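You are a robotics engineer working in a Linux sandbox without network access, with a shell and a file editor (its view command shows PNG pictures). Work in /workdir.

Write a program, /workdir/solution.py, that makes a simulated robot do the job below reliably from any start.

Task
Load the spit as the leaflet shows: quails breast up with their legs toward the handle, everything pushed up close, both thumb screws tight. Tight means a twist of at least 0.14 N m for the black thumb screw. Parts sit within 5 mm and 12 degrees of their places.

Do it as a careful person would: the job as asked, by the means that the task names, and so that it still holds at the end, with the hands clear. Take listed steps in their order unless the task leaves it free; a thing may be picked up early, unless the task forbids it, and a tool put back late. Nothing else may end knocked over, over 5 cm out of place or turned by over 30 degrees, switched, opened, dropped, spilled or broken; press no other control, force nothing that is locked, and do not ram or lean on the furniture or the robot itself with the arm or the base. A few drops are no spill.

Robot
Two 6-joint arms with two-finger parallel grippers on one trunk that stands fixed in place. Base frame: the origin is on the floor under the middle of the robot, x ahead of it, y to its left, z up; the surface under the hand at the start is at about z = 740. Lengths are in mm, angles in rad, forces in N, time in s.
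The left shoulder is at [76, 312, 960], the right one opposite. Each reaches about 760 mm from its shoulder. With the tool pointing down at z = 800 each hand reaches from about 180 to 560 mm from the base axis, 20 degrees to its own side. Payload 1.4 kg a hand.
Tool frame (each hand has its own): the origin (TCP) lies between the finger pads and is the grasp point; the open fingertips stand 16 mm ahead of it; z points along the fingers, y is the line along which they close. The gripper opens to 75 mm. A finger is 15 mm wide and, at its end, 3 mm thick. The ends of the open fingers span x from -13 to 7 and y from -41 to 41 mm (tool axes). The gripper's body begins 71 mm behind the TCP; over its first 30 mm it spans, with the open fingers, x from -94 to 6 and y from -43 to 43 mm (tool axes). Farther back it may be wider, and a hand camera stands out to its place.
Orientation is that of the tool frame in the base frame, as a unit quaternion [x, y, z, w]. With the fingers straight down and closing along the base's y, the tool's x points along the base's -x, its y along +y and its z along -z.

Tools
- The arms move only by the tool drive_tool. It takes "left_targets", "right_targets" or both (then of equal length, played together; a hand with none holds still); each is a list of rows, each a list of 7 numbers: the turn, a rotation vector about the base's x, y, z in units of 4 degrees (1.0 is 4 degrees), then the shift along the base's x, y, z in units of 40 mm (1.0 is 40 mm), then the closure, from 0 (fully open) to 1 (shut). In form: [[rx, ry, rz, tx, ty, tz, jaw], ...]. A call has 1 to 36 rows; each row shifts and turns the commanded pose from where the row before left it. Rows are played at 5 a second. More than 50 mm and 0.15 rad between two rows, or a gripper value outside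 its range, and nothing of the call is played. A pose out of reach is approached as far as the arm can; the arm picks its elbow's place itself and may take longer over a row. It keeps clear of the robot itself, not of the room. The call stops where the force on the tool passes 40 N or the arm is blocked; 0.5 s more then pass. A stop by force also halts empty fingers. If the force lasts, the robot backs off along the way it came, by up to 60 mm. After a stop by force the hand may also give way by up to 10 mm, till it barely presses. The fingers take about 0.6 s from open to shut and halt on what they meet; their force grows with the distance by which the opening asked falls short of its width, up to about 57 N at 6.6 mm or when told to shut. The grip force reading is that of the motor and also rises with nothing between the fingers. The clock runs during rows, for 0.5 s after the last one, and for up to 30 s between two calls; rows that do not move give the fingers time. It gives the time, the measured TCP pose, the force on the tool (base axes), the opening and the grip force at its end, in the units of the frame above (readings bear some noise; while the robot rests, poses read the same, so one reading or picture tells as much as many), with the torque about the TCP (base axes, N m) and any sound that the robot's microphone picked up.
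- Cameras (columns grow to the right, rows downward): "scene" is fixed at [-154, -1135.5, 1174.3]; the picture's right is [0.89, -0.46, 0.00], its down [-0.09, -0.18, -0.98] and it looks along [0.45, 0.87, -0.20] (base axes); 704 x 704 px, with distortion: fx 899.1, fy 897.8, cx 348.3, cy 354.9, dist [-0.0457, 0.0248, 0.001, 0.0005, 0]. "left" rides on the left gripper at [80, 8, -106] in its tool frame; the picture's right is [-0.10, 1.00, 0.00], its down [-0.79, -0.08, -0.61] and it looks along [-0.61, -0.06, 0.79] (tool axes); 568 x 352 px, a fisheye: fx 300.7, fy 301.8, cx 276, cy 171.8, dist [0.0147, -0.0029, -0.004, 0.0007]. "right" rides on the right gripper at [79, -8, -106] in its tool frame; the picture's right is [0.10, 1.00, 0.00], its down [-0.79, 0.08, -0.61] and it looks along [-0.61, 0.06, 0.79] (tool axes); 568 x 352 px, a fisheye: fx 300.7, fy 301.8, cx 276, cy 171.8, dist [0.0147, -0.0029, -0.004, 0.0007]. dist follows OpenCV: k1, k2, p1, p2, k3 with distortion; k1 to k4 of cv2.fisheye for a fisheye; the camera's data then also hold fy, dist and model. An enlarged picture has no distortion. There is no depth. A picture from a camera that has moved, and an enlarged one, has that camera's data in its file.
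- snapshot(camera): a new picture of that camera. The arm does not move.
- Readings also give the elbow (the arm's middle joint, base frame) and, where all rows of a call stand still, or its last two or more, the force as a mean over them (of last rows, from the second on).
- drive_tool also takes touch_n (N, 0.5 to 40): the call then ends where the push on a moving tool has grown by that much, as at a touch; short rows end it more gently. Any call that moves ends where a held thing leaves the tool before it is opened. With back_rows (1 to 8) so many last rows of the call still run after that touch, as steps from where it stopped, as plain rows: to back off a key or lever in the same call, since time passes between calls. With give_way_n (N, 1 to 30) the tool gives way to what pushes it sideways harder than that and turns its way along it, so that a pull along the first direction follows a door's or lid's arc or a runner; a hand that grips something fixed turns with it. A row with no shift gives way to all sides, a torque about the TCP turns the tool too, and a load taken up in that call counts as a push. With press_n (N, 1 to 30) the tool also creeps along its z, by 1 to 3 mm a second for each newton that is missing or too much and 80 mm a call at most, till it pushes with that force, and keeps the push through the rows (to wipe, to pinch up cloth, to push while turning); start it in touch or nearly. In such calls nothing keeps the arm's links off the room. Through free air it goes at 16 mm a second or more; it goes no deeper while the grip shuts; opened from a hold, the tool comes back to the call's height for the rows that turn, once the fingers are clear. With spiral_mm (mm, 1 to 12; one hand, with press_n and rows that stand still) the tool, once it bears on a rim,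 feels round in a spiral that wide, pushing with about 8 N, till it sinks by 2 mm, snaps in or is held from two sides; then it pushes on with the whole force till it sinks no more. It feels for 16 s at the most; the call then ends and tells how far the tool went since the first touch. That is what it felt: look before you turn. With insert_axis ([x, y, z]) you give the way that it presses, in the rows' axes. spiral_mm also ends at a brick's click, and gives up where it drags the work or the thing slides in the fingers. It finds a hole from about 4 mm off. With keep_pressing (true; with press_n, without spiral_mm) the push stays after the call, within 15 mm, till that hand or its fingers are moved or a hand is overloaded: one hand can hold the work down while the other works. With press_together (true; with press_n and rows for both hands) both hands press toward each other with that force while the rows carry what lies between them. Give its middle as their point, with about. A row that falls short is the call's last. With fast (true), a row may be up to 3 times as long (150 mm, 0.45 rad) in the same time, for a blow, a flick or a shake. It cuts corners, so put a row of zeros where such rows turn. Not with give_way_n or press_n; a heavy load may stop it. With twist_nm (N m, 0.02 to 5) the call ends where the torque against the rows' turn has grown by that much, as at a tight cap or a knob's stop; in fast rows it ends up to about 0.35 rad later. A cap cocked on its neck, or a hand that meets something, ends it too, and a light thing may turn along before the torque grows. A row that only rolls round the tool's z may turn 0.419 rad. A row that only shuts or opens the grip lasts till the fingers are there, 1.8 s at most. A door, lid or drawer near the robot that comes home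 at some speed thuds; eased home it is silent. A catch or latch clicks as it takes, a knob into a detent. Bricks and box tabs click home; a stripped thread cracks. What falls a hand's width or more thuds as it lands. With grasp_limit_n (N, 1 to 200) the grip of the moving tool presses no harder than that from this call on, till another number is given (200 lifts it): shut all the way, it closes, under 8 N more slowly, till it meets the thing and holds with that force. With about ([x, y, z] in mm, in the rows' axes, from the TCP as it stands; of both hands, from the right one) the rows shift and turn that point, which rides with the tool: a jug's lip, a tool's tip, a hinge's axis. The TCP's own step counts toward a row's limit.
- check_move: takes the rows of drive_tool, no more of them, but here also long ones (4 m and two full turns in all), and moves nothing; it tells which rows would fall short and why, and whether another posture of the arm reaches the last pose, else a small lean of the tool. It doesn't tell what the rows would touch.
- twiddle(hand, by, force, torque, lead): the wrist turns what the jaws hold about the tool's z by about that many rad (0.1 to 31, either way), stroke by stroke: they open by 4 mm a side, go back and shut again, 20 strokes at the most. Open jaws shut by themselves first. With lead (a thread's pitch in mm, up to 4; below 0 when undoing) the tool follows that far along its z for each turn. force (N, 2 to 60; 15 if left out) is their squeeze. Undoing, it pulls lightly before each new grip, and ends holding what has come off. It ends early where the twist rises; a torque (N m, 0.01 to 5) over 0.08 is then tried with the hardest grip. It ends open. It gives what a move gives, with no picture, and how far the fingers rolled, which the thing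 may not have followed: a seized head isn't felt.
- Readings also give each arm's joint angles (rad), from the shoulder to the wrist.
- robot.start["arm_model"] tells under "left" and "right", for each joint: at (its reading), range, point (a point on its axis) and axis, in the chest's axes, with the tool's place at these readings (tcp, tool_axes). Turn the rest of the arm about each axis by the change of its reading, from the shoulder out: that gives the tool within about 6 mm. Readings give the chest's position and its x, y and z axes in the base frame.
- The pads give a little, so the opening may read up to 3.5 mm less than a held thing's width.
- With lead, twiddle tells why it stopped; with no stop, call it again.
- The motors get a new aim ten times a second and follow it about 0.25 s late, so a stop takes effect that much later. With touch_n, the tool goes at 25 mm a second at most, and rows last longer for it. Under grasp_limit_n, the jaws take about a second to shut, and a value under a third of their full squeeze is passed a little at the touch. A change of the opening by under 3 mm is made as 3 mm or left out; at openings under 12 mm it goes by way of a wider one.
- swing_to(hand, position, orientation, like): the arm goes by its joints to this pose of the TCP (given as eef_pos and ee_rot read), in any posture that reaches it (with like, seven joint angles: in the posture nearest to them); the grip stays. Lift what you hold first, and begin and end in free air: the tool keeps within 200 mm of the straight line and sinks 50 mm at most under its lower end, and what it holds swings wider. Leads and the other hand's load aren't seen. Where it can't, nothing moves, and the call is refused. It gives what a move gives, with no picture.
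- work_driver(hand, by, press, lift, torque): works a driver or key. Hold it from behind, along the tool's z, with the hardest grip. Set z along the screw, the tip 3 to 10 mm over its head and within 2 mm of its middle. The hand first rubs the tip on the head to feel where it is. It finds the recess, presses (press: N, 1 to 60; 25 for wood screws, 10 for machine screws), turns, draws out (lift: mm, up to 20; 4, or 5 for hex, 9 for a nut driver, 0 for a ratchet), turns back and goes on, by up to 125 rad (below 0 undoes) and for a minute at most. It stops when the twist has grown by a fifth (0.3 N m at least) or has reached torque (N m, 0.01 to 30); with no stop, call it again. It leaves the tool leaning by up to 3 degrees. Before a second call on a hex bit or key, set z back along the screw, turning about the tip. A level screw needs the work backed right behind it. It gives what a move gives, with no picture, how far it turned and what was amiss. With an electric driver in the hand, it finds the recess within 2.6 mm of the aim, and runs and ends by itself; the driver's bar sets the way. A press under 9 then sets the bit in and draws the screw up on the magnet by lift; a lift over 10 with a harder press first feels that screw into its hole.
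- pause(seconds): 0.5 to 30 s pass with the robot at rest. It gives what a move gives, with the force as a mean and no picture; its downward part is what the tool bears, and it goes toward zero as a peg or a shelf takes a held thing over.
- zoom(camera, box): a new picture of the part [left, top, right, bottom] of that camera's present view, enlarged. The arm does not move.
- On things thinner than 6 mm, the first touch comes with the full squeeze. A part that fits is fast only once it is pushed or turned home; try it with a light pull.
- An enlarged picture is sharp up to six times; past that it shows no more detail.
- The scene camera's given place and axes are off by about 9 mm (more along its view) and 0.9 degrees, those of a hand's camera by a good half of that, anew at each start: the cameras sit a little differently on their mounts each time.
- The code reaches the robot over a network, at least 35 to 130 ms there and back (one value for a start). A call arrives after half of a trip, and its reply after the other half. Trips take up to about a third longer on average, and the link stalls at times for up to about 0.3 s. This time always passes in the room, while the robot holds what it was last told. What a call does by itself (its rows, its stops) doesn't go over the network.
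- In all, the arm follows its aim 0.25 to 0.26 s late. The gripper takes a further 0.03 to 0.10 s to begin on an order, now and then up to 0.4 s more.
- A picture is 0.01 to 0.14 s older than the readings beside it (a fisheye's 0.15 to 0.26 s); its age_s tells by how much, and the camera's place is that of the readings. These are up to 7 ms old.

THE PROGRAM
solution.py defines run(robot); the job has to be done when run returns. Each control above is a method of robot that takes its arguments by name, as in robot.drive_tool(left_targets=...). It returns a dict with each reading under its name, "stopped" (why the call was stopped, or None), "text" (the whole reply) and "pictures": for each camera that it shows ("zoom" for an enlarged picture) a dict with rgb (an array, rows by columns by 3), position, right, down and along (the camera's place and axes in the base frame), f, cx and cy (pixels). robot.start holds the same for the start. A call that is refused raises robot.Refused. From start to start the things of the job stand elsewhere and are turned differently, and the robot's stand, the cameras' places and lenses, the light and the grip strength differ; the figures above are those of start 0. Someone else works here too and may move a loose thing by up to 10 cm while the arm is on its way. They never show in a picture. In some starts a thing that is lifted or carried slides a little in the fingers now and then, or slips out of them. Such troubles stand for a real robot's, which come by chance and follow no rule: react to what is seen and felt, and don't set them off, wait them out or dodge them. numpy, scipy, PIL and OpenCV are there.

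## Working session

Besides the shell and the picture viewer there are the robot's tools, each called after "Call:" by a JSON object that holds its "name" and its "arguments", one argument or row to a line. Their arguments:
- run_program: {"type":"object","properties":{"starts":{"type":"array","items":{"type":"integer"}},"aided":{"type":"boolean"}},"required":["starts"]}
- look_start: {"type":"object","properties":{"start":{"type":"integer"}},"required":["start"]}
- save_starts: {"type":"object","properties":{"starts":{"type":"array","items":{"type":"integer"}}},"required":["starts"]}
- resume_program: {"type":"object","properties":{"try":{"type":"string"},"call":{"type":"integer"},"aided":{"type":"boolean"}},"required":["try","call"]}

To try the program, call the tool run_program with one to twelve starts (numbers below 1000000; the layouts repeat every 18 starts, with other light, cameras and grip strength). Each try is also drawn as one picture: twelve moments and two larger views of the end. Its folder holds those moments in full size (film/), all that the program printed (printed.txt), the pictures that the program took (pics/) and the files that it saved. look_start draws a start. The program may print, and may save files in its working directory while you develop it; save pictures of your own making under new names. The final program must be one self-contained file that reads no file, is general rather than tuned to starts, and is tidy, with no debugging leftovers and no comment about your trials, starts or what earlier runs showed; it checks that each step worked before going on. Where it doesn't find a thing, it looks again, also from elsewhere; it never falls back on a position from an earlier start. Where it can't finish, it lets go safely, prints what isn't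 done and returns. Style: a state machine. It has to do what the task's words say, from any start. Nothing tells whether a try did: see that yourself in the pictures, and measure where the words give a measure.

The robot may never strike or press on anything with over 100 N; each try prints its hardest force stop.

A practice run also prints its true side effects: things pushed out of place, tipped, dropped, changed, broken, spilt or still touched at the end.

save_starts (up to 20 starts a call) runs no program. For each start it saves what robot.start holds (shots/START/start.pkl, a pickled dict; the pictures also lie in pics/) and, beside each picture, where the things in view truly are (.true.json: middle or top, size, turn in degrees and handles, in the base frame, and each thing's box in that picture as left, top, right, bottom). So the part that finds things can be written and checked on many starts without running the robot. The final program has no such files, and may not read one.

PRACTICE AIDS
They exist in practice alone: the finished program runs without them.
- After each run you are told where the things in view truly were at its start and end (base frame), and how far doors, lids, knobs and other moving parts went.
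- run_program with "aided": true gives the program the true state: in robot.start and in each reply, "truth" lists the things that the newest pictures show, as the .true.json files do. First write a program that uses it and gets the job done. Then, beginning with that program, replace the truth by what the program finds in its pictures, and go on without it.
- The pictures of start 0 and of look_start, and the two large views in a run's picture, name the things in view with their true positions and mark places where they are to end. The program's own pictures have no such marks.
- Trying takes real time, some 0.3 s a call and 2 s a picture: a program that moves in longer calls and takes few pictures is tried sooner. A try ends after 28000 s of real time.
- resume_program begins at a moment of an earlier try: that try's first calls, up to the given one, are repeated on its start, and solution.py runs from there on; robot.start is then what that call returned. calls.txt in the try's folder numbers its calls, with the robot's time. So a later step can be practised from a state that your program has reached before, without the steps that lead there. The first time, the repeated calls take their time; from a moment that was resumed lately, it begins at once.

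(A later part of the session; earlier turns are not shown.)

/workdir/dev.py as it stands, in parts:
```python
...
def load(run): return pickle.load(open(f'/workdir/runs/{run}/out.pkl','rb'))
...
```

```bash
cd /workdir && grep -v "identify\|fit_at_spot\|take_stock" runs/045_start4/log.txt | tail -120 | cut -c1-190
```

```text
 568   check_hold screw 0.68 [402.6 148.1 775.8] y59.6 r[0.0 0.7 0.1] d[-2.0 0.1 -1.4] TRUE [414, 154, 775] y148 t90
 569 CHECK set_screw (91s) call 569 t 915.8
 569 STATE set_screw screw
 569   azimuth (np.float64(0.28068639375407495), np.float64(0.7853981633974483))
 579   find_boss end fork 0.61 [481.6 362.2 820.2] y-88.8 r[0.1 -0.4 0.6] d[-0.6 -0.4 -2.0] TRUE [491, 337, 824] y-90 t0
 582   check_hold screw 0.66 [484.8 362.3 882.5] y21.6 r[0.0 0.8 0.3] d[-0.2 0.4 -0.5] TRUE [494, 354, 868] y-85 t2
 583   find_boss end fork 0.67 [480.0 362.2 820.2] y-89.2 r[0.3 0.0 0.1] d[-0.6 -2.0 -2.1] TRUE [491, 337, 824] y-90 t0
 589   settle miss 1.6 r[0.3 -0.1 0.3] d[0.4 -1.3 -1.6] insert
 593   slide left 2.4/8.0 r[0.0 -0.3 -0.4] d[1.8 -2.0 0.0] 23.6
 596   check_hold screw 0.75 [481.0 361.5 877.4] y68.5 r[0.1 0.3 0.4] d[-0.1 0.1 -0.3] TRUE [489, 354, 862] y-86 t1
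 597   find_boss end fork 0.68 [481.2 362.0 821.3] y-89.3 r[0.4 0.0 0.1] d[-0.4 -0.9 -1.0] TRUE [490, 337, 824] y-90 t0
 603   settle miss 1.2 r[-0.0 -0.2 0.2] d[1.1 -0.3 0.2] insert
 609   slide left 3.1/8.0 r[0.0 -0.4 -0.2] d[2.1 0.0 0.0] 23.6
 612   check_hold screw 0.85 [482.8 363.3 881.0] y44.3 r[0.1 1.4 0.7] d[-0.3 0.3 -0.2] TRUE [490, 355, 865] y-85 t0
 613   find_boss end fork 0.69 [482.0 362.5 821.4] y-89.3 r[0.5 -0.0 0.1] d[-0.9 0.0 -0.8] TRUE [491, 337, 824] y-90 t0
 619   settle miss 1.1 r[0.1 -0.3 0.3] d[0.8 -0.3 1.5] insert
 626   slide left 3.9/8.0 r[0.2 -0.2 -0.1] d[1.0 0.6 0.0] 23.6
 629   check_hold screw 0.78 [480.7 362.3 877.3] y30.4 r[-0.0 0.4 0.6] d[-0.2 0.1 -0.2] TRUE [488, 353, 862] y-85 t2
 630   find_boss end fork 0.69 [481.1 362.6 821.2] y-89.2 r[0.4 0.0 0.1] d[-1.0 -0.9 -1.0] TRUE [491, 337, 824] y-90 t0
 636   settle miss 1.1 r[-0.2 0.3 0.6] d[-0.1 -0.4 0.5] insert
 643   slide left 6.3/8.0 r[0.1 0.1 -0.2] d[0.8 0.1 0.4] 23.8
 643   let_go screw [30.9 2.0 49.9] x[0.3 -0.1 -57.3] z[55.2 -15.5 0.4]
 647 CHECK turn_screw (138s) call 647 t 996.4
 647 STATE turn_screw screw
 657   measure_screw screw 0.73 [482.5 360.8 870.9] y-60.2 r[0.0 -0.4 0.5] d[1.4 -0.5 3.7] TRUE [490, 355, 857] y-86 t0
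 657   measure_screw end fork 0.71 [482.6 360.8 820.3] y-88.2 r[0.5 -0.6 1.2] d[0.8 0.6 -1.9] TRUE [491, 337, 824] y-89 t0
 657   sunk 4.4 [482.5 360.8 870.9] x[0.2 -0.4 -57.3] z[-15.0 -55.3 0.3] [482.6 360.8 820.3] x[1.8 -57.3 -0.2] z[0.3 -0.2 57.3] TRUE [490, 355, 857] y-86 t0
 657   swing left [-10.9 0.0 1.6] x[8.6 -0.0 56.7] z[56.7 0.0 -8.6] (np.float64(-5.301437602932776), np.float64(-8.050331174823844)) 0.2s
 663   stroke r[-0.8 0.6 -156.4] d[0.9 7.1 -0.1] [-2.0 -10.0 4.0] 23.8 None
 670   stroke r[-0.7 0.9 -156.8] d[1.8 5.7 -0.3] [1.0 -2.0 6.0] 24.2 None
 677   stroke r[-0.3 -0.5 -157.3] d[1.5 6.2 -1.5] [-1.0 -3.0 7.0] 24.1 None
 684   stroke r[-0.6 0.1 -157.7] d[1.6 4.7 0.3] [-7.0 -4.0 5.0] 23.6 None
 689   stroke r[-0.3 0.3 -157.1] d[0.2 7.2 0.7] [-3.0 -2.0 8.0] 23.6 None
 694   settle miss 1.8 r[0.4 -0.5 0.1] d[1.2 0.7 2.2] tighten
 696   stroke r[0.6 0.2 -157.5] d[-2.4 2.5 -0.1] [-3.0 -1.0 7.0] 24.0 None
 703   stroke r[-0.5 0.6 -156.8] d[1.9 5.1 -0.8] [-1.0 -9.0 8.0] 24.2 None
 708   settle miss 1.8 r[-0.0 0.4 0.0] d[-1.6 0.3 -1.9] tighten
 710   stroke r[-0.5 0.1 -156.6] d[2.3 5.2 0.8] [-5.0 -6.0 8.0] 24.0 None
 715   settle miss 1.9 r[-0.5 0.2 -0.2] d[-1.5 0.7 0.2] tighten
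 717   stroke r[0.3 -0.7 -156.5] d[1.6 5.8 1.3] [-1.0 -3.0 9.0] 23.6 None
 724   stroke r[-0.2 -0.0 -156.9] d[0.6 5.3 -0.4] [-2.0 -4.0 6.0] 23.9 None
 730   stroke r[-0.3 -0.3 -157.3] d[0.5 4.7 0.3] [-5.0 -11.0 4.0] 24.1 None
 737   stroke r[-0.8 0.6 -157.5] d[1.0 5.4 0.3] [-2.0 -8.0 12.0] 24.0 None
 742   settle miss 1.6 r[-0.4 0.4 0.1] d[-1.3 0.2 0.3] tighten
 744   stroke r[-0.8 -0.3 -157.0] d[1.5 5.5 -0.7] [-1.0 -8.0 5.0] 23.6 None
 749   settle miss 2.3 r[-0.2 0.6 0.2] d[-2.1 -0.2 0.5] tighten
 751 !! drive_tool {'stopped': 'stopped in row 25 (left hand): the torque grew by the amount asked; the commanded pose is now the measured one'}
 751   stroke r[-0.9 -0.5 -129.1] d[2.1 3.4 -1.7] [-2.0 -6.0 8.0] 23.6 stopped in row 25 (left hand): the torque grew by the amount asked; the commanded pose is now the measured one
 757   settle miss 3.0 r[-0.0 0.3 0.4] d[-2.2 1.8 -0.2] tighten
 759 !! drive_tool {'stopped': 'stopped in row 7 (left hand): the torque grew by the amount asked; the commanded pose is now the measured one'}
 759   stroke r[0.4 -0.5 -10.5] d[3.9 -0.1 1.1] [-2.0 -7.0 12.0] 23.3 stopped in row 7 (left hand): the torque grew by the amount asked; the commanded pose is now the measured one
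 772   measure_screw screw 0.66 [481.7 360.5 866.7] y-102.3 r[-0.0 -1.1 -0.2] d[-0.4 -0.7 0.5] TRUE [490, 354, 852] y-89 t0
 772   measure_screw end fork 0.70 [481.8 361.1 820.5] y-92.2 r[0.4 0.1 -4.0] d[-0.3 -0.8 0.2] TRUE [489, 336, 824] y-94 t0
 772   sunk 8.8 [481.7 360.5 866.7] x[-0.3 -1.4 -57.3] z[-15.0 -55.3 1.4] [481.8 361.1 820.5] x[-2.2 -57.3 -0.3] z[-0.1 -0.3 57.3] TRUE [490, 354, 852] y-89 t0
 773 CHECK fetch (384s) call 773 t 1300.5
 773 STATE fetch screw
 779   observe screw 0.75 [303.5 371.7 752.3] y28.4 r[0.0 0.2 -0.2] d[0.2 -0.9 -0.5] TRUE [322, 373, 753] y-62 t90
 779   best_mount inf screw [303.5 371.7 752.3]
 779   transfer left c0.5 [2.1 -0.1 7.0] x[-57.3 -0.1 1.2] z[-1.2 0.6 -57.3] to [330.0 10.0 752.3] x[49.6 28.6 0.0] z[0.0 0.0 57.3] 0.1s
 783   take screw 0.79 [304.7 372.6 752.0] y28.6 r[-0.0 -0.1 0.2] d[1.5 0.2 -0.3] TRUE [322, 373, 753] y-62 t90
 788   took left screw 23.9 [2.1 -0.1 7.0] x[-57.3 -0.1 1.2] z[-1.2 0.6 -57.3]
 796   slide left 8.3/9.0 r[0.1 0.2 -0.1] d[-0.5 -0.5 0.0] 23.9
 796   let_go screw [385.4 -155.2 -68.5] x[-28.2 49.9 -0.4] z[-0.4 0.2 57.3]
 806   observe screw 0.58 [325.9 10.8 752.3] y29.4 r[0.0 0.5 -0.6] d[-2.6 3.8 -0.0] TRUE [341, 14, 752] y-62 t90
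 806   best_mount 0.9 screw [325.9 10.8 752.3]
 810   take screw 0.89 [325.1 10.8 752.0] y29.1 r[0.0 0.0 -0.3] d[-0.7 0.4 -0.2] TRUE [341, 14, 752] y-62 t90
 817   took left screw 23.5 [-5.0 0.0 9.8] x[51.1 0.0 26.0] z[26.0 0.0 -51.1]
 820   check_hold screw 0.61 [327.1 8.2 776.0] y28.5 r[0.0 -0.2 -0.5] d[0.5 0.1 -0.9] TRUE [344, 9, 775] y-61 t90
 821 CHECK set_screw (94s) call 821 t 1371.3
 821 STATE set_screw screw
 821   azimuth (np.float64(0.27941271716249644), np.float64(-1.1780972450961724))
 830   find_boss end fork 0.55 [485.9 25.4 817.5] y90.4 r[0.8 0.1 0.5] d[-2.2 -1.2 -2.1] TRUE [490, 39, 824] y89 t0
 833   check_hold screw 0.66 [486.3 26.3 877.0] y-45.5 r[-0.0 0.1 0.1] d[-0.0 0.2 -0.1] TRUE [493, 19, 863] y97 t0
 834   find_boss end fork 0.60 [486.3 27.2 819.5] y90.0 r[-0.0 0.0 0.2] d[-0.4 -1.6 -0.1] TRUE [490, 39, 824] y89 t0
 843   slide left 2.8/8.0 r[-0.2 -0.7 0.1] d[1.8 -0.4 0.4] 23.5
 846   check_hold screw 0.65 [488.3 23.5 878.3] y68.2 r[-0.0 -0.1 -0.1] d[0.0 0.0 -0.0] TRUE [494, 17, 863] y97 t1
 847   find_boss end fork 0.66 [486.3 28.2 821.6] y89.8 r[0.4 -0.1 -0.1] d[0.6 -1.7 2.0] TRUE [490, 39, 824] y89 t0
 853   settle miss 1.3 r[0.5 0.5 0.2] d[-0.5 0.3 1.2] insert
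 860   slide left 4.5/8.0 r[-0.1 -0.4 -0.1] d[0.6 -0.8 0.0] 23.5
 860   let_go screw [371.1 3.4 54.6] x[0.6 0.4 -57.3] z[-53.1 -21.4 -0.7]
 863 !! drive_tool {'heard': 'thud'}
 864 CHECK turn_screw (99s) call 864 t 1419.2
 864 STATE turn_screw screw
 874   measure_screw screw 0.14 [485.4 28.8 873.0] y111.3 r[-0.0 -2.4 0.4] d[1.8 0.8 5.7] TRUE [584, -55, 753] y52 t90
 874 TROUBLE Missing the screw does not stand in its boss ['_run_module_as_main', '_run_code', '<module>', 'turn_screw', 'measure_screw']
 875 CHECK recover (20s) call 875 t 1438.2
 875 STATE recover screw
 884   observe screw 0.19 [500.0 32.6 774.2] y74.2 r[0.0 -0.8 -0.6] d[-0.2 -14.1 3.6] TRUE [584, -55, 753] y52 t90
 884 TROUBLE Missing the screw is not where it was ['_run_module_as_main', '_run_code', '<module>', 'recover', 'observe']
 900 CHECK clear (44s) call 900 t 1478.7
 900 STATE clear screw
 900 CHECK fetch (0s) call 900 t 1478.7
 900 STATE fetch screw
 907   observe screw 0.55 [571.3 -40.2 750.5] y142.4 r[0.0 -1.1 -1.2] d[-0.7 -0.6 -1.9] TRUE [584, -55, 753] y52 t90
 907   best_mount inf screw [571.3 -40.2 750.5]
 907   transfer right c2.3 [-1.9 10.1 17.3] x[55.3 -13.1 7.1] z[-0.2 -27.9 -50.1] to [330.0 10.0 752.3] x[-28.7 -49.6 0.0] z[-24.8 14.3 49.6] 0.2s
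 911   take screw 0.58 [570.3 -37.2 750.6] y142.1 r[-0.0 0.1 -0.2] d[2.6 -1.7 0.1] TRUE [584, -55, 753] y52 t90
 914   settle miss 4.9 r[-1.1 1.1 -0.3] d[-2.6 0.6 -4.9] take
 918   settle miss 11.7 r[0.8 -1.5 0.1] d[7.9 3.6 7.3] take
 919 TROUBLE Missing the fingers did not get hold of the screw ['<module>', 'fetch', 'transfer', 'lift', 'take']
 919 CHECK recover (41s) call 919 t 1513.2
 919 STATE recover screw
 931   observe screw 0.54 [581.3 -27.5 750.9] y142.0 r[-0.0 0.4 -0.3] d[-0.2 -16.1 0.3] TRUE [594, -43, 752] y-129 t90
 932 CHECK clear (28s) call 932 t 1533.7
 932 STATE clear screw
 932 CHECK fetch (0s) call 932 t 1533.7
 932 STATE fetch screw
 938   observe screw 0.85 [581.8 -28.6 751.2] y-37.9 r[0.1 -0.6 0.2] d[1.0 -0.5 0.1] TRUE [594, -43, 752] y-129 t90
 938   best_mount inf screw [581.8 -28.6 751.2]
 943   settle miss 8.8 r[0.1 -0.4 -0.2] d[4.7 2.0 7.1] drag
 947   slide right -6.9/11.0 r[0.1 -0.6 0.1] d[4.9 0.8 0.3] 0.0
 951   dragged screw right [578.6 -35.2 779.5] x[-20.7 47.3 24.8] z[18.0 31.2 -44.6] [-41.5 -43.4 0.0] [536.7 -75.5 751.2]
 958   observe screw 0.06 [530.3 -71.5 749.1] y-23.9 r[0.3 -0.0 14.0] d[-7.4 -0.8 -2.0] TRUE [594, -43, 752] y-129 t90
 958 TROUBLE Missing the screw is not where it was ['_run_module_as_main', '_run_code', '<module>', 'fetch', 'observe']
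 959 CHECK recover (51s) call 959 t 1581.1
 959 STATE recover screw
 968   observe screw 0.07 [536.7 -67.6 749.1] y-23.3 r[0.2 0.6 14.6] d[-4.8 6.2 -2.1] TRUE [594, -43, 752] y-129 t90
 968 TROUBLE Missing the screw is not where it was ['_run_module_as_main', '_run_code', '<module>', 'recover', 'observe']
 984 CHECK clear (43s) call 984 t 1617.8
 984 SPENT 2738 155.667407845 {'pause': array([183.0, 248.3, 20125.8]), 'snapshot': array([46.0, 67.7, 0.0]), 'drive_tool': array([631.0, 1911.3, 91776.9]), 'zoom': array([122.0, 149.7, 0.0]
```

```bash
cd /workdir && grep -v "identify\|fit_at_spot\|take_stock" runs/045_start0/log.txt | tail -70 | cut -c1-190
```

```text
 383   measure_on_rod handle 0.70 [540.3 -100.1 820.0] y-91.9 r[0.5 0.3 -0.2] d[-2.3 -0.0 -0.0] TRUE [539, -90, 819] y-91 t0
 383   measure_on_rod end fork 0.26 [541.9 -46.4 820.1] y89.1 r[-0.2 0.1 0.7] d[8.3 0.0 -0.0] TRUE [540, -11, 824] y90 t0
 383 TROUBLE Missing the end fork is not seen on the rod ['_run_module_as_main', '_run_code', '<module>', 'inspect', 'measure_on_rod']
 384 CHECK recover (17s) call 384 t 635.1
 384 STATE recover handle
 390   rod_error [0.4 -0.0 0.3]
 390   rod_error [-3.0 0.1 -0.1]
 390   measure_on_rod handle 0.52 [540.3 -100.0 820.0] y-92.3 r[0.8 -0.1 -0.6] d[-0.1 -0.1 -0.0] TRUE [539, -90, 819] y-91 t0
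 390   on rod handle [429.7 -0.1 -0.0] x[57.3 -0.6 0.1] z[-0.1 -0.8 57.3] roll 1 TRUE [539, -90, 819] y-91 t0
 391 CHECK inspect (18s) call 391 t 647.3
 391 STATE inspect handle
 397   rod_error [-0.2 0.0 -0.2]
 397   rod_error [3.5 -0.1 0.1]
 397   measure_on_rod handle 0.47 [540.2 -100.8 820.0] y-92.1 r[0.6 0.1 -0.5] d[0.8 -0.1 -0.0] TRUE [539, -90, 819] y-91 t0
 397   measure_on_rod end fork 0.24 [541.8 -53.4 820.1] y89.2 r[-1.7 -0.0 0.8] d[1.2 -0.0 0.0] TRUE [540, -11, 824] y90 t0
 397 TROUBLE Missing the end fork is not seen on the rod ['_run_module_as_main', '_run_code', '<module>', 'inspect', 'measure_on_rod']
 398 CHECK recover (16s) call 398 t 659.7
 398 STATE recover handle
 404   rod_error [0.0 -0.0 0.0]
 404   rod_error [0.0 -0.0 0.0]
 404   measure_on_rod handle 0.74 [540.4 -100.5 820.0] y-92.2 r[0.3 -0.1 -0.6] d[-0.4 0.0 -0.0] TRUE [539, -90, 819] y-91 t0
 404   on rod handle [430.2 0.0 -0.0] x[57.3 -0.6 0.1] z[-0.1 -0.3 57.3] roll 0 TRUE [539, -90, 819] y-91 t0
 405 CHECK inspect (15s) call 405 t 672.1
 405 STATE inspect handle
 411   rod_error [-0.4 0.0 -0.3]
 411   rod_error [-2.7 0.1 -0.1]
 411   measure_on_rod handle 0.49 [540.3 -99.9 820.0] y-92.5 r[0.2 -0.1 -0.8] d[-0.6 -0.1 -0.0] TRUE [539, -90, 819] y-91 t0
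 411   measure_on_rod end fork 0.27 [541.9 -46.0 820.1] y89.3 r[-2.2 0.0 0.9] d[8.6 0.1 -0.0] TRUE [540, -11, 824] y90 t0
 411 TROUBLE Missing the end fork is not seen on the rod ['_run_module_as_main', '_run_code', '<module>', 'inspect', 'measure_on_rod']
 412 CHECK recover (16s) call 412 t 684.3
 412 STATE recover handle
 418   rod_error [-0.2 0.0 -0.2]
 418   rod_error [-1.7 0.1 -0.0]
 418   measure_on_rod handle 0.78 [540.7 -100.2 819.9] y-92.1 r[-0.1 0.1 -0.4] d[0.3 0.3 -0.0] TRUE [539, -90, 819] y-91 t0
 418   on rod handle [430.0 0.3 -0.0] x[57.3 -0.4 -0.1] z[0.1 0.1 57.3] roll -0 TRUE [539, -90, 819] y-91 t0
 419 CHECK inspect (17s) call 419 t 696.7
 419 STATE inspect handle
 425   rod_error [0.0 -0.0 0.0]
 425   rod_error [-2.5 0.1 -0.1]
 425   measure_on_rod handle 0.37 [540.3 -98.8 819.9] y-92.1 r[0.9 -0.0 -0.4] d[-1.4 -0.1 -0.0] TRUE [539, -90, 819] y-91 t0
 425   measure_on_rod end fork 0.24 [541.7 -51.9 820.1] y88.8 r[1.2 -0.1 0.5] d[2.7 0.1 -0.0] TRUE [540, -11, 824] y90 t0
 425 TROUBLE Missing the end fork is not seen on the rod ['_run_module_as_main', '_run_code', '<module>', 'inspect', 'measure_on_rod']
 426 CHECK recover (16s) call 426 t 709.2
 426 STATE recover handle
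 432   rod_error [-0.2 0.0 -0.2]
 432   rod_error [-1.2 0.0 -0.0]
 432   measure_on_rod handle 0.79 [540.6 -100.7 819.9] y-92.3 r[0.1 -0.0 -0.6] d[1.9 0.2 -0.0] TRUE [539, -90, 819] y-91 t0
 432   on rod handle [430.4 0.2 -0.0] x[57.3 -0.6 0.0] z[-0.0 -0.1 57.3] roll 0 TRUE [539, -90, 819] y-91 t0
 433 CHECK inspect (14s) call 433 t 721.6
 433 STATE inspect handle
 439   rod_error [0.0 -0.0 0.0]
 439   rod_error [4.0 -0.1 0.1]
 439   measure_on_rod handle 0.46 [540.2 -100.0 820.0] y-92.4 r[0.6 -0.2 -0.8] d[-0.7 -0.2 -0.0] TRUE [539, -90, 819] y-91 t0
 439   measure_on_rod end fork 0.26 [541.7 -54.7 820.1] y89.1 r[-1.7 -0.1 0.8] d[-0.1 0.0 -0.0] TRUE [540, -11, 824] y90 t0
 439 TROUBLE Missing the end fork is not seen on the rod ['_run_module_as_main', '_run_code', '<module>', 'inspect', 'measure_on_rod']
 440 CHECK recover (13s) call 440 t 734.0
 440 STATE recover handle
 446   rod_error [0.4 -0.0 0.3]
 446   rod_error [-3.2 0.1 -0.1]
 446   measure_on_rod handle 0.48 [540.3 -99.8 819.9] y-92.3 r[0.7 -0.1 -0.6] d[-0.2 -0.1 -0.1] TRUE [539, -90, 819] y-91 t0
 446   on rod handle [429.6 -0.1 -0.1] x[57.3 -0.6 0.1] z[-0.1 -0.7 57.3] roll 1 TRUE [539, -90, 819] y-91 t0
 447 CHECK inspect (12s) call 447 t 746.4
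 447 STATE inspect handle
 453   rod_error [-0.2 0.0 -0.2]
 453   rod_error [-1.2 0.0 -0.0]
 453   measure_on_rod handle 0.67 [540.6 -100.5 819.9] y-92.3 r[0.1 0.2 -0.6] d[0.7 0.3 -0.0] TRUE [539, -90, 819] y-91 t0
 453   measure_on_rod end fork 0.26 [542.0 -46.8 820.1] y89.1 r[-1.3 0.1 0.8] d[7.9 -0.0 -0.0] TRUE [540, -11, 824] y90 t0
 453 TROUBLE Missing the end fork is not seen on the rod ['_run_module_as_main', '_run_code', '<module>', 'inspect', 'measure_on_rod']
 454 CHECK recover (12s) call 454 t 758.7
 454 SPENT 1502 76.107055158 {'pause': array([115.0, 169.0, 11857.4]), 'snapshot': array([36.0, 57.6, 0.0]), 'drive_tool': array([243.0, 930.2, 19717.5]), 'zoom': array([60.0, 87.2, 0.0])}
```

```bash
cd /workdir && ls runs/045_start4 | grep -v "^f0" | head; ls runs/045_start4/film; cat runs/045_start4/printed.txt | tail -20; cat shots/4/*scene*.true.json | python3 -c "
import json,sys
d=json.load(sys.stdin)
for t in (d if isinstance(d,list) else d.get('things',d)): print({k:v for k,v in t.items() if k!='box'})"
```

```text
calls.txt
film
film.png
lag.txt
log.txt
pics
printed.txt
solution.py
00_0s.png
01_36s.png
02_87s.png
03_161s.png
04_267s.png
05_376s.png
06_580s.png
07_796s.png
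08_982s.png
09_1149s.png
10_1415s.png
11_1618s.png
Trouble in state inspect: the end fork is not seen on the rod
Trouble in state turn_screw: the screw does not stand in its boss
Trouble in state fetch: the fingers did not get hold of the screw
Trouble in state fetch: the screw is not where it was
cut off
loaded 4 screws 1cat: 'shots/4/*scene*.true.json': No such file or directory
Traceback (most recent call last):
  File "<string>", line 3, in <module>
    d=json.load(sys.stdin)
json.decoder.JSONDecodeError: Expecting value: line 1 column 1 (char 0)
```

```bash
cd /workdir && grep -v "identify\|fit_at_spot\|take_stock" runs/045_start17/log.txt | awk '$1>=380' | cut -c1-170 | head -230
```

```text
 386   observe handle 0.24 [607.6 -219.6 750.1] y86.6 r[2.6 -0.4 -14.8] d[5.1 -8.7 -4.0] TRUE [614, -224, 753] y80 t0
 386   transfer right c2.4 [-30.4 7.1 13.0] x[50.2 12.9 24.4] z[27.6 -23.4 -44.4] to [400.0 -25.0 753.3] x[49.6 -28.7 0.0] z[-20.3 -35.1 40.5] 1.2s
 391   take handle 0.88 [613.4 -221.9 755.7] y80.6 r[0.1 -0.1 -0.1] d[0.5 -0.5 0.2] TRUE [614, -224, 753] y80 t0
 397   settle miss 2.0 r[-0.4 0.3 -0.2] d[0.3 -0.0 -1.8] take
 398   took right handle 26.1 [-30.4 7.1 13.0] x[50.2 12.9 24.4] z[27.6 -23.4 -44.4]
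 407   slide right 1.4/9.0 r[0.3 -0.5 0.2] d[1.4 2.3 0.0] 26.1
 407   let_go handle [214.0 -187.6 -61.6] x[28.8 49.5 0.3] z[35.2 -20.7 40.2]
 410 CHECK clear (94s) call 410 t 750.6
 410 STATE clear bearing
 410 CHECK fetch (0s) call 410 t 750.6
 410 STATE fetch bearing
 418   observe bearing 0.92 [507.0 255.0 754.6] y28.8 r[0.4 0.9 -1.1] d[0.5 0.9 -0.1] TRUE [509, 253, 755] y-152 t0
 418   best_mount inf bearing [507.0 255.0 754.6]
 418   transfer left c1.5 [-2.6 6.6 14.5] x[-55.0 -6.7 -14.7] z[16.1 -22.7 -50.1] to [505.0 -60.0 755.0] x[28.7 49.6 0.0] z[0.0 0.0 57.3] 0.3s
 422   take bearing 0.92 [506.7 255.0 754.5] y29.0 r[0.0 -0.0 0.2] d[-0.2 0.1 -0.1] TRUE [509, 253, 755] y-152 t0
 428   took left bearing 30.8 [-2.6 6.6 14.5] x[-55.0 -6.7 -14.7] z[16.1 -22.7 -50.1]
 433   slide left 9.1/9.0 r[0.1 0.0 -0.0] d[0.8 2.2 0.0] 30.8
 433   let_go bearing [249.9 -83.6 -67.8] x[-49.5 28.9 0.1] z[0.1 0.0 57.3]
 444   observe bearing 0.89 [506.5 -57.4 754.5] y59.6 r[-0.6 -0.1 -0.5] d[0.6 -0.5 -0.5] TRUE [507, -59, 755] y-121 t0
 444   best_mount 0.3 bearing [506.5 -57.4 754.5]
 448   take bearing 0.93 [509.2 -58.3 754.5] y59.6 r[-0.0 0.0 0.0] d[0.6 -2.7 -0.0] TRUE [507, -59, 755] y-121 t0
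 455   took right bearing 23.8 [-0.0 13.9 19.3] x[-0.0 49.1 -29.5] z[0.0 -29.5 -49.1]
 458   check_hold bearing 0.87 [504.2 -59.8 771.7] y59.5 r[0.0 0.3 -0.1] d[-0.1 1.7 -1.6] TRUE [502, -60, 772] y-121 t2
 459 CHECK mount (102s) call 459 t 836.3
 459 STATE mount bearing
 463   check_hold bearing 0.90 [589.0 -279.7 819.4] y90.1 r[-0.0 0.1 -0.0] d[-0.0 0.3 0.1] TRUE [587, -281, 820] y-90 t1
 463   rod_error [0.1 0.0 0.2]
 463   sight [472.2 -1.8 -1.3] x[-57.3 0.2 -0.3] z[-0.3 0.2 57.3] roll 0
 471   slide right 34.7/28.0 r[0.2 0.1 0.6] d[0.2 0.0 -0.9] 23.8
 472   slide right 22.0/21.0 r[0.1 -0.0 0.4] d[0.1 0.0 -0.9] 23.8
 472 CHECK advance (31s) call 472 t 855.7
 472 STATE advance bearing
 475   slide right 197.2/196.0 r[0.1 -0.2 0.3] d[0.2 0.0 -0.3] 23.8
 475   let_go bearing [216.9 0.3 -0.2] x[-57.3 -0.3 0.1] z[0.1 -0.2 57.3]
 478 CHECK push (16s) call 478 t 866.1
 478 STATE push bearing
 478   best_reach right [18.7 -24.4 11.7] x[0.0 -28.5 -49.7] z[-12.5 48.5 -27.8] from 225 to 3 goal 3 0.1s
 487   slide right 221.5/222.2 r[0.8 -0.7 -0.1] d[3.1 0.0 9.0] 0.0
 489 CHECK inspect (25s) call 489 t 888.7
 489 STATE inspect bearing
 497   rod_error [0.4 0.0 0.3]
 497   rod_error [1.0 0.0 0.0]
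 497   measure_on_rod bearing 0.34 [587.9 187.9 820.9] y92.9 r[0.2 -0.0 2.6] d[-1.0 0.0 -0.0] TRUE [590, 169, 819] y-90 t0
 497   on rod bearing [4.6 -0.0 -0.0] x[-57.2 -2.6 0.0] z[0.0 0.2 57.3] roll 0 TRUE [590, 169, 819] y-90 t0
 498 CHECK clear (21s) call 498 t 909.7
 498 STATE clear end fork
 498 CHECK fetch (0s) call 498 t 909.7
 498 STATE fetch end fork
 504   observe end fork 0.08 [512.5 5.8 749.3] y-36.6 r[0.2 0.1 6.8] d[3.0 -0.6 -2.2] TRUE [619, -15, 756] y-43 t0
 504 TROUBLE Missing the end fork is not where it was ['_run_module_as_main', '_run_code', '<module>', 'fetch', 'observe']
 505 CHECK recover (14s) call 505 t 923.3
 505 STATE recover end fork
 514   observe end fork 0.08 [508.0 2.3 755.9] y-43.0 r[-0.1 0.1 0.5] d[2.3 -6.2 4.5] TRUE [619, -15, 756] y-43 t0
 514 TROUBLE Missing the end fork is not where it was ['_run_module_as_main', '_run_code', '<module>', 'recover', 'observe']
 530 CHECK clear (54s) call 530 t 964.1
 530 STATE clear end fork
 538   observe end fork 0.72 [606.0 -2.8 749.3] y-43.5 r[0.2 0.0 -1.4] d[0.8 -0.4 -1.9] TRUE [619, -15, 756] y-43 t0
 549   slide left 7.9/11.0 r[-0.4 -0.6 -0.0] d[1.6 -1.6 0.5] 0.0
 553   dragged end fork left [595.9 -1.0 780.6] x[7.4 55.1 -13.8] z[51.8 -12.3 -21.3] [-90.0 -0.5 0.0] [520.0 -2.1 749.3]
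 553 CHECK clear (78s) call 553 t 1028.2
 553 STATE clear end fork
 553 CHECK fetch (0s) call 553 t 1028.2
 553 STATE fetch end fork
 560   observe end fork 0.85 [525.2 -3.8 749.5] y-42.5 r[-0.2 -0.0 1.0] d[4.9 2.4 0.1] TRUE [538, -16, 756] y-42 t0
 560   best_mount 0.3 end fork [525.2 -3.8 749.5]
 564   take end fork 0.82 [525.1 -1.6 749.6] y-42.6 r[0.2 0.1 -0.1] d[-1.5 1.5 0.1] TRUE [538, -16, 756] y-42 t0
 570   took right end fork 21.4 [0.0 -13.9 19.3] x[0.0 -49.1 -29.5] z[0.0 29.5 -49.1]
 573   check_hold end fork 0.74 [518.7 -4.3 767.5] y-42.6 r[-0.2 0.3 -0.2] d[0.5 0.7 0.6] TRUE [531, -19, 773] y-43 t2
 574 CHECK mount (43s) call 574 t 1069.7
 574 STATE mount end fork
 578   check_hold end fork 0.69 [589.4 -280.3 820.9] y-90.2 r[0.4 -0.3 0.0] d[-0.4 -0.2 0.1] TRUE [586, -300, 826] y-90 t1
 578   rod_error [0.1 0.0 0.2]
 578   sight [472.8 -1.4 0.2] x[57.3 -0.6 0.1] z[-0.1 -0.7 57.3] roll 1
 582   slide right 28.4/28.0 r[-0.3 0.0 -0.3] d[1.1 0.0 -0.6] 21.4
 584   slide right 22.9/20.0 r[0.0 -0.1 0.0] d[0.8 0.0 -1.1] 21.4
 584 CHECK advance (25s) call 584 t 1086.2
 584 STATE advance end fork
 587   slide right 196.6/196.0 r[0.0 -0.1 0.2] d[0.6 0.0 0.2] 21.4
 587   let_go end fork [215.6 0.6 0.3] x[57.3 0.2 -0.0] z[0.0 -0.1 57.3]
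 590 CHECK push (15s) call 590 t 1096.4
 590 STATE push end fork
 590   best_reach right [17.7 -24.4 11.7] x[0.0 -28.5 -49.7] z[-12.5 48.5 -27.8] from 224 to 26 goal 26 0.1s
 605   slide right 193.3/198.0 r[-1.0 0.4 -0.7] d[2.6 -1.3 0.2] 0.0
 607 CHECK inspect (41s) call 607 t 1125.5
 607 STATE inspect end fork
 615   rod_error [-0.6 -0.0 -0.5]
 615   rod_error [0.5 0.0 -0.0]
 615   measure_on_rod end fork 0.67 [588.2 156.9 820.8] y-91.0 r[1.3 0.2 -1.3] d[4.9 0.0 -0.1] TRUE [589, 137, 824] y-91 t0
 615   measure_on_rod bearing 0.61 [588.1 179.2 820.9] y88.6 r[0.6 0.2 -1.8] d[-8.6 -0.1 -0.0] TRUE [590, 178, 819] y-90 t0
 615   on rod bearing [13.3 0.1 -0.0] x[-57.3 1.8 -0.2] z[-0.2 0.6 57.3] roll 1 TRUE [590, 178, 819] y-90 t0
 615   on rod end fork [35.6 0.0 -0.1] x[57.3 -1.3 -0.2] z[0.1 -1.3 57.3] roll 1 TRUE [589, 137, 824] y-91 t0
 616 CHECK clear (20s) call 616 t 1146.5
 616 STATE clear quail
 616 CHECK fetch (0s) call 616 t 1146.5
 616 STATE fetch quail
 624   observe quail 0.79 [437.8 -318.9 767.1] y-89.0 r[0.1 -0.2 0.3] d[0.3 -0.5 1.7] TRUE [438, -319, 771] y-89 t0
 624   best_mount 1.0 quail [437.8 -318.9 767.1]
 627   take quail 0.68 [438.3 -315.9 766.7] y-88.6 r[0.3 0.0 0.3] d[-2.9 0.6 -0.4] TRUE [438, -319, 771] y-89 t0
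 633   took right quail 53.8 [-4.0 -0.6 6.9] x[-57.3 0.0 0.0] z[0.0 11.4 -56.2]
 636   check_hold quail 0.48 [435.3 -315.6 780.3] y-94.9 r[0.6 1.9 -6.6] d[0.9 2.8 -0.3] TRUE [432, -316, 783] y-95 t1
 636   check_hold quail 0.41 [434.7 -307.1 780.2] y-103.6 r[-0.9 8.1 -10.7] d[-7.1 2.2 0.9] TRUE [432, -316, 783] y-95 t1
 637 CHECK mount (43s) call 637 t 1185.1
 637 STATE mount quail
 641   check_hold quail 0.45 [585.3 -307.9 816.2] y-88.9 r[0.2 -0.2 0.0] d[-0.4 -1.2 -0.6] TRUE [584, -310, 821] y-89 t2
 641   check_hold quail 0.46 [585.3 -308.8 815.1] y-88.7 r[-2.6 21.7 4.5] d[-0.1 -0.9 -3.7] TRUE [584, -310, 821] y-89 t2
 641   rod_error [0.0 0.0 0.0]
 641   sight [500.4 -5.6 -4.2] x[57.3 0.8 0.3] z[-0.4 0.7 57.3] roll -1
 650   slide right 8.5/28.0 r[-0.7 0.7 -0.1] d[-2.1 -0.3 -3.8] 51.9
 653   check_hold quail 0.46 [589.2 -313.0 818.5] y-89.9 r[-0.0 -0.1 0.0] d[0.9 0.0 -0.5] TRUE [587, -315, 823] y-90 t3
 653   check_hold quail 0.45 [589.2 -312.8 818.7] y-89.9 r[-2.6 22.2 4.2] d[0.4 0.4 -2.3] TRUE [587, -315, 823] y-90 t3
 653   rod_error [0.0 0.0 0.0]
 653   sight [505.5 -1.7 -1.9] x[57.3 -0.2 0.2] z[-0.2 0.4 57.3] roll -0
 661   slide right 27.1/28.0 r[-0.0 -0.1 0.1] d[0.5 0.0 0.6] 51.9
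 664   slide right 57.2/56.0 r[-0.2 -0.3 0.3] d[0.2 0.0 0.8] 51.9
 664 CHECK advance (62s) call 664 t 1223.0
 664 STATE advance quail
 666   slide right 108.2/108.0 r[0.4 -0.3 0.1] d[0.4 -0.0 3.0] 51.9
 669   check_hold quail 0.48 [590.3 -114.0 819.6] y-89.9 r[0.1 0.7 -0.3] d[0.3 0.5 -0.3] TRUE [589, -115, 825] y-90 t3
 669   rod_error [0.5 0.0 0.1]
 669   sight [306.6 0.1 -1.2] x[57.3 -0.3 -0.9] z[0.9 -0.2 57.3] roll 0
 672   let_go quail [306.7 0.1 -2.3] x[57.3 -0.2 -0.5] z[0.5 -0.3 57.3]
 673     before TRUE [590, -115, 825] y-89 t3 rod [587.9 192.5 820.9] [589.7 -114.2 820.6]
 678     after TRUE [590, -115, 824] y-89 t0
 679 CHECK inspect (27s) call 679 t 1240.1
 679 STATE inspect quail
 686   rod_error [0.0 0.0 0.0]
 686   rod_error [0.5 0.0 0.1]
 686   measure_on_rod quail 0.66 [589.6 -113.9 819.0] y-89.3 r[0.5 -0.1 0.4] d[-0.2 -0.1 -0.1] TRUE [590, -115, 824] y-89 t0
 686   on rod quail [306.5 -0.1 -1.6] x[57.3 0.4 0.1] z[-0.1 -0.5 57.3] roll 1 TRUE [590, -115, 824] y-89 t0
 687 CHECK change_hands (12s) call 687 t 1250.9
 687 STATE change_hands quail
 687   best_reach right [4.9 -2.2 5.9] x[54.7 12.7 -11.2] z[-16.9 41.1 -36.1] from 306 to 87 goal 87 0.3s
 691   took right quail 56.2 [4.9 -2.2 5.9] x[54.7 12.7 -11.2] z[-16.9 41.1 -36.1]
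 693   check_hold quail 0.40 [590.9 -117.1 817.8] y-92.3 r[0.1 -0.6 -3.0] d[3.1 1.4 -1.1] TRUE [594, -115, 824] y-91 t4
 693   check_hold quail 0.47 [592.1 -115.2 817.6] y-91.2 r[17.3 -1.5 -1.8] d[1.3 3.0 -1.9] TRUE [594, -115, 824] y-91 t4
 693   rod_error [-1.4 -0.0 -1.4]
 693   sight [307.7 3.4 -1.2] x[57.3 -1.5 1.0] z[-1.0 -0.6 57.3] roll 1
 694 CHECK advance (15s) call 694 t 1266.7
 694 STATE advance quail
 697   slide right 172.3/171.7 r[-0.0 0.4 0.5] d[-0.2 -0.0 0.1] 56.2
 700   check_hold quail 0.51 [587.8 58.4 818.1] y-90.4 r[-0.0 -0.9 -1.0] d[-0.8 -0.5 -1.6] TRUE [590, 58, 825] y-90 t6
 700   rod_error [-1.2 -0.0 -1.3]
 700   sight [134.1 0.1 -1.2] x[57.3 -0.7 1.0] z[-1.0 0.3 57.3] roll -0
 707   slide right 23.2/22.0 r[-0.3 0.0 0.5] d[-1.7 -0.0 0.1] 56.2
 714   slide right 19.2/25.7 r[-1.2 0.5 -0.7] d[0.1 -0.2 -0.1] 56.2
 718   settle miss 2.5 r[-0.9 0.1 -0.8] d[1.2 1.0 1.1] leave_on_rod
 718   let_go quail [91.8 0.7 -2.3] x[57.3 -0.8 0.9] z[-0.9 0.1 57.3]
 719     before TRUE [592, 97, 825] y-90 t6 rod [587.9 192.5 820.9] [588.5 100.7 820.8]
 724     after TRUE [591, 97, 824] y-91 t0
 725 CHECK inspect (64s) call 725 t 1304.7
 725 STATE inspect quail
 732   rod_error [-0.4 -0.0 -0.3]
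 732   rod_error [-0.0 -0.0 -0.0]
 732   measure_on_rod quail 0.61 [589.4 98.3 819.3] y-90.6 r[-0.3 -0.1 -0.9] d[1.6 1.0 -0.1] TRUE [591, 97, 824] y-91 t0
 732   measure_on_rod end fork 0.61 [588.2 156.0 820.9] y-90.8 r[0.8 0.1 -1.2] d[0.9 0.1 -0.0] TRUE [591, 137, 824] y-90 t0
 732   on rod end fork [36.5 0.1 -0.0] x[57.3 -1.2 -0.1] z[0.0 -0.8 57.3] roll 1 TRUE [591, 137, 824] y-90 t0
 732   on rod quail [94.2 1.0 -1.6] x[57.3 -0.9 0.1] z[-0.1 0.3 57.3] roll -0 TRUE [591, 97, 824] y-91 t0
 733 CHECK clear (23s) call 733 t 1322.6
 733 STATE clear double fork
 733 CHECK fetch (0s) call 733 t 1322.6
 733 STATE fetch double fork
 739   observe double fork 0.75 [427.5 58.8 751.4] y31.0 r[0.3 -0.5 1.1] d[0.4 0.0 0.0] TRUE [428, 58, 751] y31 t0
 739   best_mount 0.6 double fork [427.5 58.8 751.4]
 744   take double fork 0.77 [427.3 59.1 751.1] y29.3 r[-0.1 0.2 -1.7] d[-0.0 0.4 -0.2] TRUE [428, 58, 751] y31 t0
 749   took right double fork 13.3 [0.0 -13.9 19.3] x[0.0 -49.1 -29.5] z[0.0 29.5 -49.1]
 752   check_hold double fork 0.81 [423.2 56.2 758.1] y28.5 r[0.0 1.5 -0.5] d[-0.1 0.7 0.4] TRUE [424, 55, 757] y28 t2
 753 CHECK mount (45s) call 753 t 1358.3
 753 STATE mount double fork
 757   check_hold double fork 0.64 [583.4 -274.7 814.6] y-90.1 r[-0.0 -1.2 -0.3] d[0.0 -0.1 -0.2] TRUE [583, -277, 815] y-90 t1
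 757   rod_error [-0.2 -0.0 -0.4]
 757   sight [467.2 -7.0 -5.3] x[57.3 -0.4 1.4] z[-1.4 1.4 57.3] roll -1
 762   settle miss 2.0 r[0.2 0.2 0.3] d[0.8 2.5 1.6] thread
 767   slide right 30.7/28.0 r[0.0 -0.1 0.5] d[-0.3 -0.0 -0.2] 13.3
 768   slide right 14.9/16.0 r[-0.0 -0.2 0.4] d[-1.0 -0.0 -0.7] 13.3
 768 CHECK advance (41s) call 768 t 1383.7
 768 STATE advance double fork
 771   slide right 209.3/208.0 r[0.2 -0.2 0.3] d[0.4 0.0 -0.1] 13.3
 771   let_go double fork [206.8 0.4 -0.0] x[57.3 0.3 -0.2] z[0.2 -0.2 57.3]
 774 CHECK change_hands (14s) call 774 t 1393.8
 774 STATE change_hands double fork
 774   best_reach right [0.0 -19.0 17.1] x[0.0 -41.5 -39.5] z[0.0 39.5 -41.5] from 207 to 141 goal 141 0.1s
 783   took right double fork 13.3 [0.0 -19.0 17.1] x[0.0 -41.5 -39.5] z[0.0 39.5 -41.5]
 783 CHECK advance (13s) call 783 t 1406.3
 783 STATE advance double fork
 786   slide right 32.6/31.9 r[0.1 0.3 0.0] d[-1.3 -0.0 -1.7] 13.3
 790   slide right 18.2/19.0 r[-0.2 0.2 -0.1] d[-0.3 -0.0 0.2] 13.3
 790   let_go double fork [154.9 -0.3 0.1] x[57.3 -0.7 1.1] z[-1.1 0.2 57.3]
 793 CHECK push (22s) call 793 t 1420.2
 793 STATE push double fork
 793   best_reach right [13.7 -16.5 18.0] x[-0.0 -45.3 -35.1] z[-12.5 34.3 -44.2] from 163 to 138 goal 138 0.0s
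 804   slide right 22.8/25.1 r[-1.0 0.0 -0.6] d[-0.0 -2.8 -1.7] 0.0
 806 CHECK inspect (33s) call 806 t 1440.4
 806 STATE inspect double fork
 813   rod_error [-0.4 -0.0 -0.3]
 813   rod_error [0.0 0.0 -0.0]
 813   measure_on_rod double fork 0.66 [588.8 45.4 820.7] y-91.3 r[0.1 0.1 -1.7] d[6.8 0.0 -0.1] TRUE [590, 43, 819] y-91 t0
 813   measure_on_rod quail 0.65 [589.9 97.7 819.3] y-90.4 r[0.3 -0.1 -0.8] d[0.6 1.4 0.0] TRUE [592, 97, 824] y-91 t0
 813   on rod quail [94.9 1.4 -1.5] x[57.3 -0.8 0.1] z[-0.1 -0.3 57.3] roll 0 TRUE [592, 97, 824] y-91 t0
 813   on rod double fork [147.1 0.0 -0.1] x[57.3 -1.7 -0.1] z[0.1 -0.1 57.3] roll 0 TRUE [590, 43, 819] y-91 t0
 814 CHECK clear (25s) call 814 t 1461.3
 814 STATE clear quail
 814 CHECK fetch (0s) call 814 t 1461.3
 814 STATE fetch quail
 822   observe quail 0.67 [452.6 -443.7 767.2] y-80.7 r[-0.1 -0.1 0.6] d[-0.6 -0.1 1.6] TRUE [452, -444, 771] y-81 t0
 822   best_mount 1.1 quail [452.6 -443.7 767.2]
 825   take quail 0.66 [453.8 -440.9 767.1] y-80.4 r[0.2 0.0 0.3] d[-2.5 1.6 -0.1] TRUE [452, -444, 771] y-81 t0
 831   settle miss 2.0 r[0.0 0.4 0.1] d[-0.9 1.2 -1.2] take
 832   took right quail 52.6 [-4.0 -0.6 6.9] x[-57.3 0.0 0.0] z[0.0 11.4 -56.2]
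 835   check_hold quail 0.52 [450.5 -442.6 786.4] y-87.3 r[-0.2 1.2 -6.8] d[2.2 0.0 -0.1] TRUE [448, -444, 790] y-88 t0
 836 CHECK mount (45s) call 836 t 1496.5
 836 STATE mount quail
 840   check_hold quail 0.52 [584.6 -312.2 812.0] y-90.0 r[-0.1 -0.2 -0.0] d[0.3 0.1 -0.4] TRUE [583, -313, 817] y-90 t2
 840   rod_error [0.0 0.0 0.0]
 840   sight [504.7 -6.2 -8.3] x[57.3 -0.4 0.3] z[-0.3 1.5 57.3] roll -1
 845   settle miss 2.1 r[-0.2 0.4 0.0] d[-0.8 -0.5 1.8] thread
 848   slide right 30.6/28.0 r[0.2 0.8 0.3] d[-3.3 -0.0 0.3] 52.3
 851   slide right 57.9/56.0 r[0.1 0.4 0.2] d[-2.3 -0.0 -0.0] 52.3
 851 CHECK advance (36s) call 851 t 1518.1
 851 STATE advance quail
 853   slide right 120.9/120.0 r[0.4 -0.6 0.2] d[0.9 0.0 -0.3] 52.3
 856   check_hold quail 0.48 [589.5 -100.0 816.6] y-89.7 r[-0.1 0.0 -0.3] d[0.2 0.1 -0.1] TRUE [590, -102, 824] y-90 t1
 856   rod_error [-1.2 -0.0 -0.4]
 856   sight [292.6 0.2 -1.2] x[57.3 -0.1 -0.2] z[0.2 -0.2 57.3] roll 0
 856   let_go quail [292.6 0.2 -1.2] x[57.3 -0.1 -0.2] z[0.2 -0.2 57.3]
 857     before TRUE [590, -102, 824] y-90 t1 rod [587.9 192.5 820.9] [589.6 -100.0 820.6]
 862     after TRUE [590, -102, 824] y-90 t0
 863 CHECK inspect (19s) call 863 t 1531.0
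 863 STATE inspect quail
 869   rod_error [0.0 0.0 0.0]
 869   rod_error [0.5 0.0 0.1]
```

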